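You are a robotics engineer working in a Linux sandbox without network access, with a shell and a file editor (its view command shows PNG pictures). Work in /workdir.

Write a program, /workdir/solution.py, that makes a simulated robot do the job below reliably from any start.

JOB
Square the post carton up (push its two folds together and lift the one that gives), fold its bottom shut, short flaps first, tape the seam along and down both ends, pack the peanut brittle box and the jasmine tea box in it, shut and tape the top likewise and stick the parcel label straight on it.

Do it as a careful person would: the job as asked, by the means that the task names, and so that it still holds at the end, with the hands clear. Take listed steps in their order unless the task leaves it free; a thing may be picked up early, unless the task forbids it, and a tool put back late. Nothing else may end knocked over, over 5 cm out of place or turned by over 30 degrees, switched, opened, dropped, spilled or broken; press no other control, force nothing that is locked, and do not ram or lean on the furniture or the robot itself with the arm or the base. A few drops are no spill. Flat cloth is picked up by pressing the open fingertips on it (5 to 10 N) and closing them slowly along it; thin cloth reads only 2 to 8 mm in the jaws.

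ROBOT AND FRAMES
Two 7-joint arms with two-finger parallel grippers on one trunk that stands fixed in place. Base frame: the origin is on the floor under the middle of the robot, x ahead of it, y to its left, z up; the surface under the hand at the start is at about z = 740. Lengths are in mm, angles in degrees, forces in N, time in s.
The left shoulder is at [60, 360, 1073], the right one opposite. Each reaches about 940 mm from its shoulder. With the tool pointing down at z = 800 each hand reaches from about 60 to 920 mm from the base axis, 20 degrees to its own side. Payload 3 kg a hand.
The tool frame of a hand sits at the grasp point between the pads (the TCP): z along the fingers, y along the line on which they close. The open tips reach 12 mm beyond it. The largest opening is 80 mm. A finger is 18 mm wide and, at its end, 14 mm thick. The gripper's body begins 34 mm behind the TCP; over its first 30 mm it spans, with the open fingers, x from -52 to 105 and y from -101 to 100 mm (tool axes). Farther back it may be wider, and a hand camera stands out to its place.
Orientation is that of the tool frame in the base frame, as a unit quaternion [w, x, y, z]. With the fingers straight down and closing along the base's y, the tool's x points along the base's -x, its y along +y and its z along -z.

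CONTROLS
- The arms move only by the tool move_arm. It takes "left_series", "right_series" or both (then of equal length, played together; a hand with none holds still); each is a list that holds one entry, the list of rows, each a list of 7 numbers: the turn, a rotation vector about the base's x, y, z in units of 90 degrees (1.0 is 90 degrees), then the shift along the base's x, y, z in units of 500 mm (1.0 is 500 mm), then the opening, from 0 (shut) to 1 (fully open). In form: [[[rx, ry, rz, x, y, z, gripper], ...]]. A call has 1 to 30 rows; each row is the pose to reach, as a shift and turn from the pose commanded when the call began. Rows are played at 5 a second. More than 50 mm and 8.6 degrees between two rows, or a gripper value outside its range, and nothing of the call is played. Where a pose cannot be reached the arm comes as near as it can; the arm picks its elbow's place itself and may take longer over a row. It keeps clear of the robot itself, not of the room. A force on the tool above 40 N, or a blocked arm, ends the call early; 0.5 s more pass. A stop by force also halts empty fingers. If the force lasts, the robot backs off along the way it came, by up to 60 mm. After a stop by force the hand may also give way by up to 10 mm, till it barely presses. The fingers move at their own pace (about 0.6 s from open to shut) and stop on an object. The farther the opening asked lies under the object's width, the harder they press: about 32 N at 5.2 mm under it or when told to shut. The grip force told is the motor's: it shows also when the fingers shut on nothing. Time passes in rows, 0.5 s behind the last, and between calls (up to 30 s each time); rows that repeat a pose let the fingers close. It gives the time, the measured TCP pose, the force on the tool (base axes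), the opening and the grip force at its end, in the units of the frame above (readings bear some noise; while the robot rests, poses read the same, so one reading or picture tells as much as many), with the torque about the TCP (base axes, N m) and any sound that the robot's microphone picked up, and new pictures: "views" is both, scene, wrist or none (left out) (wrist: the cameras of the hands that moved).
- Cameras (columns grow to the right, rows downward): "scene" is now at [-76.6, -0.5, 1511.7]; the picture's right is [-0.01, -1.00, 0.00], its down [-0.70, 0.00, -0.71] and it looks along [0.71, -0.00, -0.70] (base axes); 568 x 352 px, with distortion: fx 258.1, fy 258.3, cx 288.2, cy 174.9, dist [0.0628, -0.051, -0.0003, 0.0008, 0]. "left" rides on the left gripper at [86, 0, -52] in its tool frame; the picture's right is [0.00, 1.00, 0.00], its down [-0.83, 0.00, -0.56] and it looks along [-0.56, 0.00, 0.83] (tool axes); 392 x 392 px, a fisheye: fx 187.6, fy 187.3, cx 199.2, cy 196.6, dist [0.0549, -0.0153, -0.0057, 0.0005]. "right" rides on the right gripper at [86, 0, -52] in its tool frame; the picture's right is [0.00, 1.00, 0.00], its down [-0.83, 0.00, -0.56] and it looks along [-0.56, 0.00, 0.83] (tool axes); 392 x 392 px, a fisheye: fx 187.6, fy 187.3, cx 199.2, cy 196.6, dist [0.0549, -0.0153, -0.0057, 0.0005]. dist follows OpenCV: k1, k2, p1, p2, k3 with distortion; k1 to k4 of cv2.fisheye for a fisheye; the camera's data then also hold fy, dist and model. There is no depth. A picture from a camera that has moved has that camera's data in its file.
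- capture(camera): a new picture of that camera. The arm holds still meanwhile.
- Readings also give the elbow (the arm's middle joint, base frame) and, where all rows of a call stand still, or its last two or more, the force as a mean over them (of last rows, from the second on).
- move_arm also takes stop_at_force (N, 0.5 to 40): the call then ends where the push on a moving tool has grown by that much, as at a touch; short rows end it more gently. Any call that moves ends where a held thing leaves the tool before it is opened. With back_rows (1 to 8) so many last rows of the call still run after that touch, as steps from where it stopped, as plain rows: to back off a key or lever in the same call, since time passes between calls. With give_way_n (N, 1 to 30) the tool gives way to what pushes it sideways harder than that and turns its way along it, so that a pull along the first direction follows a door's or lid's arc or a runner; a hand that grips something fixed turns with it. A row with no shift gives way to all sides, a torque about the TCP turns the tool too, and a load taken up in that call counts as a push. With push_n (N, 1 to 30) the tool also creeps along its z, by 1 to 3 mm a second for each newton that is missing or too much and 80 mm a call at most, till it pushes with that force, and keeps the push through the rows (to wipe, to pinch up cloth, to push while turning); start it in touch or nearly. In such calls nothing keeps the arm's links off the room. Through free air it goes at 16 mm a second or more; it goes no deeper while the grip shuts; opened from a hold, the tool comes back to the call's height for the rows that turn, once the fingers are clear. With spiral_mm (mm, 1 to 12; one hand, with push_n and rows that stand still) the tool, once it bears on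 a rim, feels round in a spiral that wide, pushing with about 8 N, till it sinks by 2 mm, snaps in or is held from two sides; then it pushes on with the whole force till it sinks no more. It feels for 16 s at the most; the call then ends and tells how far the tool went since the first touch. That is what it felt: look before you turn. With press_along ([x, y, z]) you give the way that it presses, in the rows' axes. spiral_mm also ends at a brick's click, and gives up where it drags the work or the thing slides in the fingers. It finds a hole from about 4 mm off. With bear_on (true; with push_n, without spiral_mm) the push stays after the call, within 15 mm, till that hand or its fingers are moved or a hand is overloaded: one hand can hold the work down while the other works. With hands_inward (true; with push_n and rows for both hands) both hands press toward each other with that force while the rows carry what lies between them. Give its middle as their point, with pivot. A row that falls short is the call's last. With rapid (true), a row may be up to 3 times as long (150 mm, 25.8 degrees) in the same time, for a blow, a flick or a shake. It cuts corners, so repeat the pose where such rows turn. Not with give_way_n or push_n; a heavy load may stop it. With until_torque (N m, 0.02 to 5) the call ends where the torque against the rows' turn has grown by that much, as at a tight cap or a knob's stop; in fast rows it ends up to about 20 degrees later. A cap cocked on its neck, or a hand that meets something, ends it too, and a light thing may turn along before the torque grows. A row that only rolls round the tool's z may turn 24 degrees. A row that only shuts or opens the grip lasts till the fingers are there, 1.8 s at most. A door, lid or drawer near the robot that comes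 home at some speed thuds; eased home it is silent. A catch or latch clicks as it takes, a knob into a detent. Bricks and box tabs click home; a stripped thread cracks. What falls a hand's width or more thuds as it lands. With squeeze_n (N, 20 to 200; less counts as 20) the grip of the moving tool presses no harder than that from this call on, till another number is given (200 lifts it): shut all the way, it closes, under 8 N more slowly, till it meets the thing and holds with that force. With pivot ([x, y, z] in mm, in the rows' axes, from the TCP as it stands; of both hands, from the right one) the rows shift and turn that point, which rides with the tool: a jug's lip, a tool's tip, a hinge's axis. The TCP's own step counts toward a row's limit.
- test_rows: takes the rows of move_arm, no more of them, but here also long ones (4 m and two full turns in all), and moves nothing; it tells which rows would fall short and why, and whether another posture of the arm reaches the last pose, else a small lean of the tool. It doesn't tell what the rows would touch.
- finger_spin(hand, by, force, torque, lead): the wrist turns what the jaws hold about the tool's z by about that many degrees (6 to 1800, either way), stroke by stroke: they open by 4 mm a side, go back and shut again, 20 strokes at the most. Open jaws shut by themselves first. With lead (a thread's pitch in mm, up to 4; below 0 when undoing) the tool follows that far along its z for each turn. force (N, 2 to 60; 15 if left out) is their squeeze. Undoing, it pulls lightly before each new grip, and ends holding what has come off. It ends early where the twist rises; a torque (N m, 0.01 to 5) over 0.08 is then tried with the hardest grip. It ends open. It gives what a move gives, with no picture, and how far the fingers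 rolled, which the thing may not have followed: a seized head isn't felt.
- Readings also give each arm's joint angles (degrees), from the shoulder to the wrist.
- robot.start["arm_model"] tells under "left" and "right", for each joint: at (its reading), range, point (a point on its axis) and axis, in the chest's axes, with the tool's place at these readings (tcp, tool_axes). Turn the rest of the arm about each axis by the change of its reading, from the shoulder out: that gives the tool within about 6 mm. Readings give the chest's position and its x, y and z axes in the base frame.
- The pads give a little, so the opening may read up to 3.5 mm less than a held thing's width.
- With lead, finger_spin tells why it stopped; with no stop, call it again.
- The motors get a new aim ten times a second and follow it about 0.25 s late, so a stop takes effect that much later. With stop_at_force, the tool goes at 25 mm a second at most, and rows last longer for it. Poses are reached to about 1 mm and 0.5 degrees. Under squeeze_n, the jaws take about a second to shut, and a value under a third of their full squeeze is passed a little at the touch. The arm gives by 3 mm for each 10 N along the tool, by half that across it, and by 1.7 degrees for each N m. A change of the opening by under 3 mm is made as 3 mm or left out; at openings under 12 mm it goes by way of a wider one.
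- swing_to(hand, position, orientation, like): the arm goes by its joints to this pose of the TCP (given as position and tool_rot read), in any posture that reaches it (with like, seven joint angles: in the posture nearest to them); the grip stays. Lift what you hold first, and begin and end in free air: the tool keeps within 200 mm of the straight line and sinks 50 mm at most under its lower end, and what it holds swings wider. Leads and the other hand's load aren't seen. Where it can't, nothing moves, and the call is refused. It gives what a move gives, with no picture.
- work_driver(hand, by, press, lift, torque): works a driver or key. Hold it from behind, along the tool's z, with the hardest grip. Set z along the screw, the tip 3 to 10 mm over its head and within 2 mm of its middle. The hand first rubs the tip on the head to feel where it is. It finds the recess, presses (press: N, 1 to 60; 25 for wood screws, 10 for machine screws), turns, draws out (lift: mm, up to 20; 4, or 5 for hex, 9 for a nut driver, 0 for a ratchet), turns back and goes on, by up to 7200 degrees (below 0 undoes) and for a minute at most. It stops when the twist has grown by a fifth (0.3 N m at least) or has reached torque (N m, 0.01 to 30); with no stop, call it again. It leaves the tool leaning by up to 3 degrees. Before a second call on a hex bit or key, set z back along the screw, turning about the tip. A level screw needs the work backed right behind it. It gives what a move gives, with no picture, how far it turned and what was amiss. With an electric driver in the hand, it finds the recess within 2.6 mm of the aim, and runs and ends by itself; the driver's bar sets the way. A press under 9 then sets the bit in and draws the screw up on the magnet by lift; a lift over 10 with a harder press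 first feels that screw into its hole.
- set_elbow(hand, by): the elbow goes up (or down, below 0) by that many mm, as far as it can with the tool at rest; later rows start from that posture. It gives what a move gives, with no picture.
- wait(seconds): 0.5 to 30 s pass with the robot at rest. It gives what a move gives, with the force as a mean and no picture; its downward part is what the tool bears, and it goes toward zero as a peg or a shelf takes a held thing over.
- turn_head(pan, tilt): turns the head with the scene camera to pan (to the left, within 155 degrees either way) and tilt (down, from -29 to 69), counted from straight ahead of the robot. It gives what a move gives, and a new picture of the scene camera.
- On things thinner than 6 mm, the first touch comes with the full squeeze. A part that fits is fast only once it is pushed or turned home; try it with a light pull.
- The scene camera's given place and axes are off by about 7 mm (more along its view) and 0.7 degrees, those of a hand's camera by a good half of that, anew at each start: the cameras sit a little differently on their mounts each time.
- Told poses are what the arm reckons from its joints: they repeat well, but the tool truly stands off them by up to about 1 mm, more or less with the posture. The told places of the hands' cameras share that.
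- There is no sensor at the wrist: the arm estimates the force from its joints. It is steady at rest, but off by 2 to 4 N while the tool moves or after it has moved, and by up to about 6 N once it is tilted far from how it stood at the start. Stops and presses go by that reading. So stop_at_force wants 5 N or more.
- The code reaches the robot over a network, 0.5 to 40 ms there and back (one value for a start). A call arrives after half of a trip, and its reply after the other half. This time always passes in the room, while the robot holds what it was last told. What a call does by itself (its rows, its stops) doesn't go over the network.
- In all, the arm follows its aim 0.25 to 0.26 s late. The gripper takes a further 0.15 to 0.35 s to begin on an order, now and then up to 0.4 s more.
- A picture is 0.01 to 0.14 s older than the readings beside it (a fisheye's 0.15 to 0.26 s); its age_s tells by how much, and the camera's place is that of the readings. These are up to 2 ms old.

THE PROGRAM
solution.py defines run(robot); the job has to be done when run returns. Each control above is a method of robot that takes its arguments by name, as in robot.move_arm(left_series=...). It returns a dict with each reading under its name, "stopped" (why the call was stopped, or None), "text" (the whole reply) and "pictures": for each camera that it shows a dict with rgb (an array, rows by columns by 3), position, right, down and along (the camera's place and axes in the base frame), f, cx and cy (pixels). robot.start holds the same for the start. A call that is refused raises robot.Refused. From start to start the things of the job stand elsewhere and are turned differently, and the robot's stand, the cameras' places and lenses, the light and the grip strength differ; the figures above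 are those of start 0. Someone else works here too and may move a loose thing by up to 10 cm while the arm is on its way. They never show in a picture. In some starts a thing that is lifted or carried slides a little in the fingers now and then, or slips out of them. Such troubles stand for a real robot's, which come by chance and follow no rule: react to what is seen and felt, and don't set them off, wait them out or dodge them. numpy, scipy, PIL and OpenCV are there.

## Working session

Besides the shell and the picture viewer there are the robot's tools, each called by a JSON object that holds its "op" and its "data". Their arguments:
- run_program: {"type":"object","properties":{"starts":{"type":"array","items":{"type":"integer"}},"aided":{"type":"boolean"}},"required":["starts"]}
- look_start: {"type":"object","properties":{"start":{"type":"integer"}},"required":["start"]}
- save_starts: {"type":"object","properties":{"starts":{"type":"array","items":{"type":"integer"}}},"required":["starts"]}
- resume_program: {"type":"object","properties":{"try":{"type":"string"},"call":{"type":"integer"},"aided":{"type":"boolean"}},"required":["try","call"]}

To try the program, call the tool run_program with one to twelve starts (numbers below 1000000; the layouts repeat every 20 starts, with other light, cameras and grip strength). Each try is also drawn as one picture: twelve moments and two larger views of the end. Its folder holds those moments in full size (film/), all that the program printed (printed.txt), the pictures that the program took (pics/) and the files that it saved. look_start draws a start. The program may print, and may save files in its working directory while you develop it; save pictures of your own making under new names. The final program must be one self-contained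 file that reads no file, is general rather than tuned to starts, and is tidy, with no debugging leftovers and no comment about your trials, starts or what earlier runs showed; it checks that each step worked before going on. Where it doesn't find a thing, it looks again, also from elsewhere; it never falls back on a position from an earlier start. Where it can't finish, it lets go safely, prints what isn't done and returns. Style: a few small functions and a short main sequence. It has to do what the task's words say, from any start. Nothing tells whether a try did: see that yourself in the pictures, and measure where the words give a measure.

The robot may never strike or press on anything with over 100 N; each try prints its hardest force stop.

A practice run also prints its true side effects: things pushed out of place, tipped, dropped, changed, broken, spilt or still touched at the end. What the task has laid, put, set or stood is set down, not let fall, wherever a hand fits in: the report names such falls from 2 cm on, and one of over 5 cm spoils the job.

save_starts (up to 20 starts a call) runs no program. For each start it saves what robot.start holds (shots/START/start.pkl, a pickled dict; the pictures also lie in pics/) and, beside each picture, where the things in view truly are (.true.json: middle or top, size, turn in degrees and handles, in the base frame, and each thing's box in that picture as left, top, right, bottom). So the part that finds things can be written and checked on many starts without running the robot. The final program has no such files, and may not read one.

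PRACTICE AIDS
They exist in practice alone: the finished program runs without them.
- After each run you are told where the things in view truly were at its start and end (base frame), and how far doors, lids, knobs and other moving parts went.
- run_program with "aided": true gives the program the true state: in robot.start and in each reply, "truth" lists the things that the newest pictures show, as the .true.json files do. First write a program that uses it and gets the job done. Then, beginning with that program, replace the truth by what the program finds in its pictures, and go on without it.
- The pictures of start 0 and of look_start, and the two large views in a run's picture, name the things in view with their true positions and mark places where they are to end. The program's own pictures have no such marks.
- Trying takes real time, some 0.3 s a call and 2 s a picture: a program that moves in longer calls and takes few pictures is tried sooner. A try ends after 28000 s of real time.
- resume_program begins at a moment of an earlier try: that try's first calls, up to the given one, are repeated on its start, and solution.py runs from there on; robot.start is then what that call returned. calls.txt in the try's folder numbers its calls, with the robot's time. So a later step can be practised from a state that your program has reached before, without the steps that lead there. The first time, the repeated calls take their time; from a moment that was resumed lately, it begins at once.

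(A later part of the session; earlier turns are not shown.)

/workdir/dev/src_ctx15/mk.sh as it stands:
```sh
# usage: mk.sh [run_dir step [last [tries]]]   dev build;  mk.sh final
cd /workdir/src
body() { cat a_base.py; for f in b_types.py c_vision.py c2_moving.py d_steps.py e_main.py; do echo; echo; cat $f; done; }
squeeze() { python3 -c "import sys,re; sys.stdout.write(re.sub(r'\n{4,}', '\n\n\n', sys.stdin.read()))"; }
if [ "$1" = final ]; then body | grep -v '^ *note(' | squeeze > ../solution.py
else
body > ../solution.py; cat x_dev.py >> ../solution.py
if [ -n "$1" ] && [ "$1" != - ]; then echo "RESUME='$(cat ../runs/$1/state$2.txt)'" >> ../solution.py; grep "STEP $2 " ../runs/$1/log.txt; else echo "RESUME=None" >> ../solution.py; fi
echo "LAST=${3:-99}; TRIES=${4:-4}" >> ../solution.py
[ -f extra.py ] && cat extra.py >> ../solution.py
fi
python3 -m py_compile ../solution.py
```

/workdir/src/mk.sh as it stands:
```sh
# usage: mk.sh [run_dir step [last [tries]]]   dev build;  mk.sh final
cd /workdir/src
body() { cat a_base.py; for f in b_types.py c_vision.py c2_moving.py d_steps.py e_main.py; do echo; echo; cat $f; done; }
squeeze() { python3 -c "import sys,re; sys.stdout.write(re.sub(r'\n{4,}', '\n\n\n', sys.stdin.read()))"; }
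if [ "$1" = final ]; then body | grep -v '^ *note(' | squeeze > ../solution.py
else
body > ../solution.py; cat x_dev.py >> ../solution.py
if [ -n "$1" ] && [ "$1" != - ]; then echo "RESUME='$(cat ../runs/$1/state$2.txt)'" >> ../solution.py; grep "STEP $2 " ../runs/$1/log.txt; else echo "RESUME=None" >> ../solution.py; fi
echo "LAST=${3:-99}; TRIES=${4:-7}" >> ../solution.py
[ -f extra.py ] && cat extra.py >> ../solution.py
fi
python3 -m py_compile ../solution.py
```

```bash
cd /workdir/src; sh mk.sh; tail -3 ../solution.py; cat ../dev/brief.sh ../dev/lg.sh; cat c_vision.py
```

```text
    print('DONE',arms.state['time_s'])
RESUME=None
LAST=99; TRIES=7
cd /workdir; for d in runs/$1_*; do echo -n "${d##*start}: "; grep -h " gun (" $d/log.txt | head -1 | awk '{printf "grip %s ",$NF}'; grep -h " wall \|taped" $d/log.txt | sed 's/np.float64//g; s/[],]//g' | awk '{ if ($2=="taped") {m=9; for(i=5;i<=NF;i++) if($i<m) m=$i; printf "t%.2f ",m} else printf "w%.0f ",$3}'; grep -h " label (" $d/log.txt | tail -1 | sed 's/np.float64//g; s/\(\.[0-9]\)[0-9]*/\1/g' | cut -d' ' -f3- | tr '\n' ' '; grep -h "passed" $d/joints.txt | awk '{printf "stop@%s ",$1}'; echo; done
cd /workdir; sed "s/'name': 'red tape gun', //; s/'size': \[[^]]*\], //; s/, 'foot_top.*//; s/np.float64//g" runs/$1_*/log.txt | cut -c1-170
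# ---------------------------------------------------------------- shapes
# A shape is an array of blocks; a block is a corner and the three edges that leave it.

CORNERS = np.array([(1, *corner) for corner in product((0, 1), repeat=3)], float)
EDGES = np.array([(1, *np.roll((t, *ends), k)) for k in range(3) for ends in product((0, 1), repeat=2)
                  for t in np.linspace(0.03, 0.97, 16)])


def block(middle, size, yaw=0):
    edges = (turn(Z, yaw) * size).T
    return np.array([[middle - edges.sum(axis=0) / 2, *edges]])


def placed(shape, x, y, yaw):
    shape = shape @ turn(Z, yaw).T
    shape[:, 0] += x, y, TABLE
    return shape


def tube(skew, upper=(0, 0, 0, 0), lower=(0, 0, 0, 0)):
    """The carton about its middle, with its walls along z. Its flaps are folded in by these angles."""
    slant = heading(skew)[0]
    walls = ((X, Y, slant * WIDTH / 2), (X, -Y, -slant * WIDTH / 2),
             (slant, np.cross(Z, slant), -X * LENGTH / 2), (slant, np.cross(slant, Z), X * LENGTH / 2))
    blocks = []
    for k, (way, outward, middle) in enumerate(walls):
        span, height = (LENGTH, DEPTH) if k < 2 else (WIDTH, DEPTH - 2 * SHORT_DROP)
        blocks.append([middle - way * span / 2 - Z * height / 2, way * span, outward * BOARD, Z * height])
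        for up, angle in (Z, upper[k]), (-Z, lower[k]):
            face, width = outward * cos(angle) + up * sin(angle), span - 2 * BOARD
            corner = middle + (outward - face) * BOARD / 2 + up * height / 2 - way * width / 2
            blocks.append([corner, way * width, face * BOARD, (up * cos(angle) - outward * sin(angle)) * FLAP])
    return np.array(blocks)


def lying_shape(x, y, yaw, skew):
    """The carton on a long wall; with little skew it is flat."""
    shape = tube(skew) @ np.array([-Y, Z, -X])
    shape[:, 0, 2] += WIDTH / 2 * sin(skew) + BOARD
    return placed(shape, x, y, yaw)


def standing_shape(hinge, x, y, yaw, skew, *flaps):
    shape = tube(skew, flaps, [0 if hinge > TABLE + DEPTH + 20 else 90] * 4)
    shape[:, 0, 2] += hinge - TABLE - DEPTH / 2
    return placed(shape, x, y, yaw)


def on_end_shape(x, y, yaw, *flaps):
    """The carton on a short wall, its open end toward the robot."""
    shape = tube(90, flaps, [90] * 4) @ np.array([Z, Y, -X])
    shape[:, 0, 2] += LENGTH / 2 + BOARD
    return placed(shape, x, y, yaw)


Kind = namedtuple("Kind", "size blocks colour yaws")
PEANUT, TEA, GUN, LABEL = "peanut brittle box", "jasmine tea box", "tape gun", "parcel label"
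HUB = vec(34, 10, 32)               # the middle of the roll in the gun's frame: x to its head, z up as it lies
KINDS = {
    PEANUT: Kind((110, 52, 36), block(Z * 18, (110, 52, 36)), "yellow", range(0, 180, 10)),
    TEA: Kind((80, 50, 40), block(Z * 20, (80, 50, 40)), "green", range(0, 180, 10)),
    GUN: Kind((306, 124, 58), np.vstack([block(vec(-89, -17, 29), (128, 22, 30))] + [
        block(vec(34, 10, 56.5), (73.5, 19.7, 1), yaw) for yaw in range(0, 180, 30)]), "red", range(-180, 180, 10)),
    LABEL: Kind((114, 76, 75), block(Z * 75, (114, 76, 0.2)), "white", range(-60, 61, 10)),
}


# ---------------------------------------------------------------- finding shapes in pictures

def project(picture, points):
    x, y, z = np.moveaxis((points - picture["position"]) @ picture["axes"].T, -1, 0)
    k = picture["dist"]
    if picture["model"] == "fisheye":
        radius = np.hypot(x, y) + 1e-9
        angle = np.arctan2(radius, z)
        scale = np.polyval([*k[::-1], 1], np.minimum(angle, 1.4) ** 2) * angle / radius
    else:
        scale = np.polyval([k[4], k[1], k[0], 1], np.minimum((x ** 2 + y ** 2) / z ** 2, 2)) / z
    return np.float32(x * scale * picture["f"] + picture["cx"]), np.float32(y * scale * picture["fy"] + picture["cy"])


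def colours_at(picture, points):
    return cv2.remap(np.float32(picture["rgb"]), *project(picture, points), cv2.INTER_LINEAR)


def grid(xs, ys, z=TABLE):
    return np.stack(np.meshgrid(xs, ys, [z]), -1)[:, :, 0]


def remounted(picture, error):
    """The picture with its camera shifted along and turned about its own axes."""
    axes = Rotation.from_rotvec(-np.radians(error[3:])).as_matrix() @ picture["axes"]
    return dict(picture, position=picture["position"] + error[:3] @ picture["axes"], axes=axes)


def table_grey(picture):
    """The commonest hue on the table is that of its grey top; warm hues, like the card's, count less."""
    rgb = cv2.blur(colours_at(picture, grid(np.arange(520, 760, 4), np.arange(-750, 350, 4))), (3, 3)).reshape(-1, 3)
    rgb = rgb[rgb.min(axis=1) > 40]
    hues = np.log(rgb[:, ::2] / rgb[:, 1:2])
    grey = max(hues[::50], key=lambda hue: np.sum(norm(hues - hue, axis=1) < 0.05) * np.exp(2 * (hue[1] - hue[0])))
    return np.median(rgb[norm(hues - grey, axis=1) < 0.05], axis=0)


def coloured(rgb, colour):
    """Marks the pixels of a colour; the table's grey is 1."""
    r, g, b = np.moveaxis(rgb + 0.02, -1, 0)
    warmth = (r - b) / (r + b)
    hue = (g - b) / np.maximum(r - b, 0.01)                 # glare leaves it as it is
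    return {"card": (warmth > 0.14) & (g > 0.55 * r) & (r > 0.08), "red": (warmth > 0.15) & (hue < 0.28) & (r > 0.15),
            "yellow": (warmth > 0.12) & (hue > 0.6) & (r > 0.5), "green": (g > 1.12 * r) & (g > 1.1 * b),
            "warm": (warmth > 0.15) & (r > 0.1),
            "white": (b > np.clip(0.8 * b.max(), 1.1, 1.3)) & (abs(warmth) < 0.2)}[colour]


def square(reach, pitch):
    return np.ones([int(reach / pitch) * 2 + 1] * 2)


class Plan:
    """The part of a picture round a shape, laid out on a level plane, with the pixels of one colour marked."""

    def __init__(self, picture, shape, colour, margin, pitch):
        corners = (CORNERS @ shape).reshape(-1, 3)
        self.picture, self.pitch, self.origin = picture, pitch, Z * corners[:, 2].mean()
        seen = self.pixels(corners) * pitch
        low, high = seen.min(axis=0) - margin, seen.max(axis=0) + margin
        self.origin[:2] = low
        xs, ys = (np.arange(start, stop, pitch) for start, stop in zip(low, high))
        self.rgb = colours_at(picture, grid(xs, ys, self.origin[2]))
        self.mask = self.marked(colour)
        if colour != "card":                    # fills the print in
            self.mask = cv2.morphologyEx(self.mask, cv2.MORPH_CLOSE, square(7, pitch))
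        if colour == "yellow" and corners[:, 2].min() < TABLE + 1:      # in glare or shade it looks like card
            self.mask |= cv2.dilate(self.mask, square(18, pitch)) & self.marked("card")

    def marked(self, colour):
        return cv2.medianBlur(np.uint8(coloured(self.rgb, colour)), 3)

    def pixels(self, points):
        eye = self.picture["position"]
        rays = points - eye
        on_plane = eye + rays * (self.origin[2] - eye[2]) / np.minimum(rays[..., 2:], -20)
        return (on_plane - self.origin)[..., :2] / self.pitch

    def cover(self, shape):
        image = np.zeros_like(self.mask)
        for corners in self.pixels(CORNERS @ shape):
            cv2.fillConvexPoly(image, cv2.convexHull(np.int32(corners * 16)), 1, shift=4)
        return image

    def mismatch(self, shape):
        """The area in which a shape and the marked pixels differ."""
        return np.sum(self.cover(shape) != self.mask) * self.pitch ** 2

    def depth(self, mask):
        """How far each pixel lies inside a mask, in mm."""
        inside, outside = (np.minimum(cv2.distanceTransform(m, cv2.DIST_L2, 5), 500) for m in (mask, 1 - mask))
        return cv2.GaussianBlur(inside - outside, (0, 0), 1) * self.pitch

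    def sample(self, image, points):
        return map_coordinates(image, self.pixels(points).T[::-1], output=float, order=1, mode="nearest")

    def outline(self, shape):
        """Which points of a shape's edges make its outline, less those that the left hand may hide."""
        points = (EDGES @ shape).reshape(-1, 3)
        long_enough = np.repeat(norm(shape[:, 1:], axis=2) > 10, len(EDGES) // 3)
        in_sight = norm(points - self.picture["left hand"], axis=1) > 100
        cover = cv2.morphologyEx(self.cover(shape), cv2.MORPH_CLOSE, square(5, self.pitch))
        return long_enough & in_sight & (self.sample(self.depth(cover), points) < 1.6 * self.pitch)


def search(plan, shape, guess, yaws):
    """The values (x, y, yaw, ...) at which a shape matches the marked pixels best."""
    best = -1, guess
    for yaw in yaws:
        cover = plan.cover(shape(*guess[:2], yaw, *guess[3:]))
        x, y, w, h = cv2.boundingRect(cv2.dilate(cover, np.ones((9, 9))))
        scores = cv2.matchTemplate(np.float32(plan.mask), np.float32(cover[y:y + h, x:x + w]), cv2.TM_CCOEFF_NORMED)
        _, score, _, (u, v) = cv2.minMaxLoc(scores)
        if score > best[0]:
            best = score, vec(guess[0] + (u - x) * plan.pitch, guess[1] + (v - y) * plan.pitch, yaw, *guess[3:])
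    return best[1]


def fit(plans, shape_in, guess, spread):
    """Fits a shape's outline to the marked pixels. Returns its values and the share of the outline that agrees."""
    depths = [plan.depth(plan.mask) for plan in plans]
    guess, spread = np.r_[guess, 0], np.r_[spread, 0.5]         # the last value is the margin that blur adds
    values = guess

    def misses(values):
        return np.concatenate([plan.sample(depth, (EDGES @ shape_in(plan, values[:-1])).reshape(-1, 3)[outline])
                               for plan, depth, outline in zip(plans, depths, outlines)]) - values[-1]

    for reach in vec(8, 4, 2, 1.5) * plans[0].pitch:
        outlines = [plan.outline(shape_in(plan, values[:-1])) for plan in plans]
        values = least_squares(lambda v: np.r_[np.tanh(misses(v) / reach) * reach, 3 * (v - guess) / spread],
                               values, x_scale=spread, ftol=1e-4, max_nfev=25).x
    return values[:-1], np.mean(abs(misses(values)) < 2 * reach)


def locate(picture, shape, colour, guess, spread, reach, yaws):
    """Looks for a shape within reach of a guess. Returns its values and the share of its outline that agrees."""
    pitch = np.clip(norm(picture["position"] - (*guess[:2], TABLE)) / picture["f"] * 0.65, 1, 3)
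    for margin in reach, 50:
        guess = search(Plan(picture, shape(*guess), colour, margin, 3.5), shape, guess, yaws)
        plan = Plan(picture, shape(*guess), colour, 70, pitch)
        for k in np.flatnonzero(spread[3:] >= 10) + 3:       # folds that may stand at any angle
            angles = guess[k] + np.arange(-90, 91, 10)
            guess = min((np.r_[guess[:k], angle, guess[k + 1:]] for angle in angles if -70 < angle < 100),
                        key=lambda values: plan.mismatch(shape(*values)) + 15 * abs(values[k] - guess[k]))
    return fit([plan], lambda _, values: shape(*values), guess, spread)


def calibrate(pictures, flat, spread):
    """Fits a camera's mount to its pictures of the flat carton. Returns the mount, the carton and the agreement."""
    def as_seen(plan, values):
        told, true = plan.picture, remounted(plan.picture, values[4:])
        shape = lying_shape(*values[:4])
        shape[:, 0] -= true["position"]
        shape = shape @ true["axes"].T @ told["axes"]
        shape[:, 0] += told["position"]
        return shape

    pitch = 1.25 if pictures[0]["model"] == "fisheye" else 3
    plans = [Plan(picture, lying_shape(*flat), "card", 60, pitch) for picture in pictures]
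    values, share = fit(plans, as_seen, np.r_[flat, np.zeros(6)], spread)
    return values[4:], values[:4], share


def fallen_gun(pictures):
    """The position and rotation in which the gun's parts stray least from their colours, and by how much they do.
    A guess is the handle's middle, roll, pitch and yaw; the first ones join points that look red from all sides."""
    def distances(picture):
        red, warm = coloured(picture["rgb"], "red"), coloured(picture["rgb"], "warm")
        return [np.arctan(cv2.distanceTransform(np.uint8(m), cv2.DIST_L2, 5) / 4) for m in (~red, ~warm, red, warm)]

    def stray(picture, image, points):
        return cv2.remap(image, *project(picture, points), cv2.INTER_LINEAR, borderValue=1)

    def poses(guesses):
        rotations = Rotation.from_euler("xyz", guesses[:, 3:], degrees=True).as_matrix()
        return guesses[:, :3] - rotations @ middle, rotations

    def costs(guesses):
        positions, rotations = poses(guesses)
        total = np.maximum(0, TABLE + 15 - (positions + rotations @ HUB)[:, 2])
        for picture, red, warm, not_red, not_warm in views:
            eye = (picture["position"] - positions)[:, None] @ rotations - HUB
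            eye /= norm(eye, axis=2, keepdims=True)
            face, beside = Z * 25 * np.sign(eye), np.cross(X, eye) / norm(eye[..., 1:], axis=2, keepdims=True)
            for image, points, weight in ((red, handle, 4), (not_red, middle + beside * [[-26], [26]], 2),
                                          (red, HUB + arc * 37 + face, abs(eye[:, 0, 2])),
                                          (not_warm, HUB + beside * [[-66], [66]], 0.7),
                                          (warm, HUB + arc * 50 + face, 1), (warm, HUB + arc * 50 - face, 1)):
                total += weight * stray(picture, image, positions[:, None] + points @ rotations.mT).mean(axis=1)
        return total / len(views)

    views, random = [(picture, *distances(picture)) for picture in pictures], np.random.default_rng()
    middle = vec(-104, -17, 29)                             # the plate hides the rest of handle and roll from below
    handle = (EDGES @ block(middle, (98, 22, 30))[0])[::5]
    arc = np.array([heading(angle)[0] for angle in range(20, 131, 15)])
    space = np.vstack([grid(np.arange(300, 1000, 8), np.arange(-900, 0, 8), TABLE + z) for z in range(10, 250, 8)])
    reddest = sum(stray(picture, red, space) for picture, red, *_ in views).argsort(axis=None)[:900]
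    ends, fronts = random.choice(space.reshape(-1, 3)[reddest], (2, 50000))
    ways = fronts - ends
    guesses = np.c_[ends + ways / 2, random.uniform(0, 360, len(ways)),
                    bearing((norm(ways[:, :2], axis=1), -ways[:, 2])), bearing(ways.T)]
    guesses = guesses[abs(norm(ways, axis=1) - 75).argsort()[:15000]]
    for spread in np.geomspace(10, 0.5, 25):
        best = guesses[costs(guesses).argsort()[:25]]
        guesses = np.vstack([best, random.normal(best.repeat(20, axis=0), spread)])
    (position,), (rotation,) = poses(guesses[:1])
    return position, rotation, costs(guesses[:1])[0]


def edge_across(picture, xs, ys, levels):
    """The line (slope, x at y = 0) across the table on which the brightness rises most clearly between two levels."""
    def rises(slope):
        points = grid(xs, ys)
        points[..., 0] += (points[..., 1] - ys.mean()) * slope
        blue = np.clip(colours_at(picture, points)[..., 2], *levels)
        return (blue[:, 4:] - blue[:, :-4]).mean(axis=0)

    slope = max(np.arange(-0.45, 0.46, 0.015), key=lambda slope: rises(slope).max())
    return vec(slope, xs[rises(slope).argmax() + 2] - ys.mean() * slope)
```

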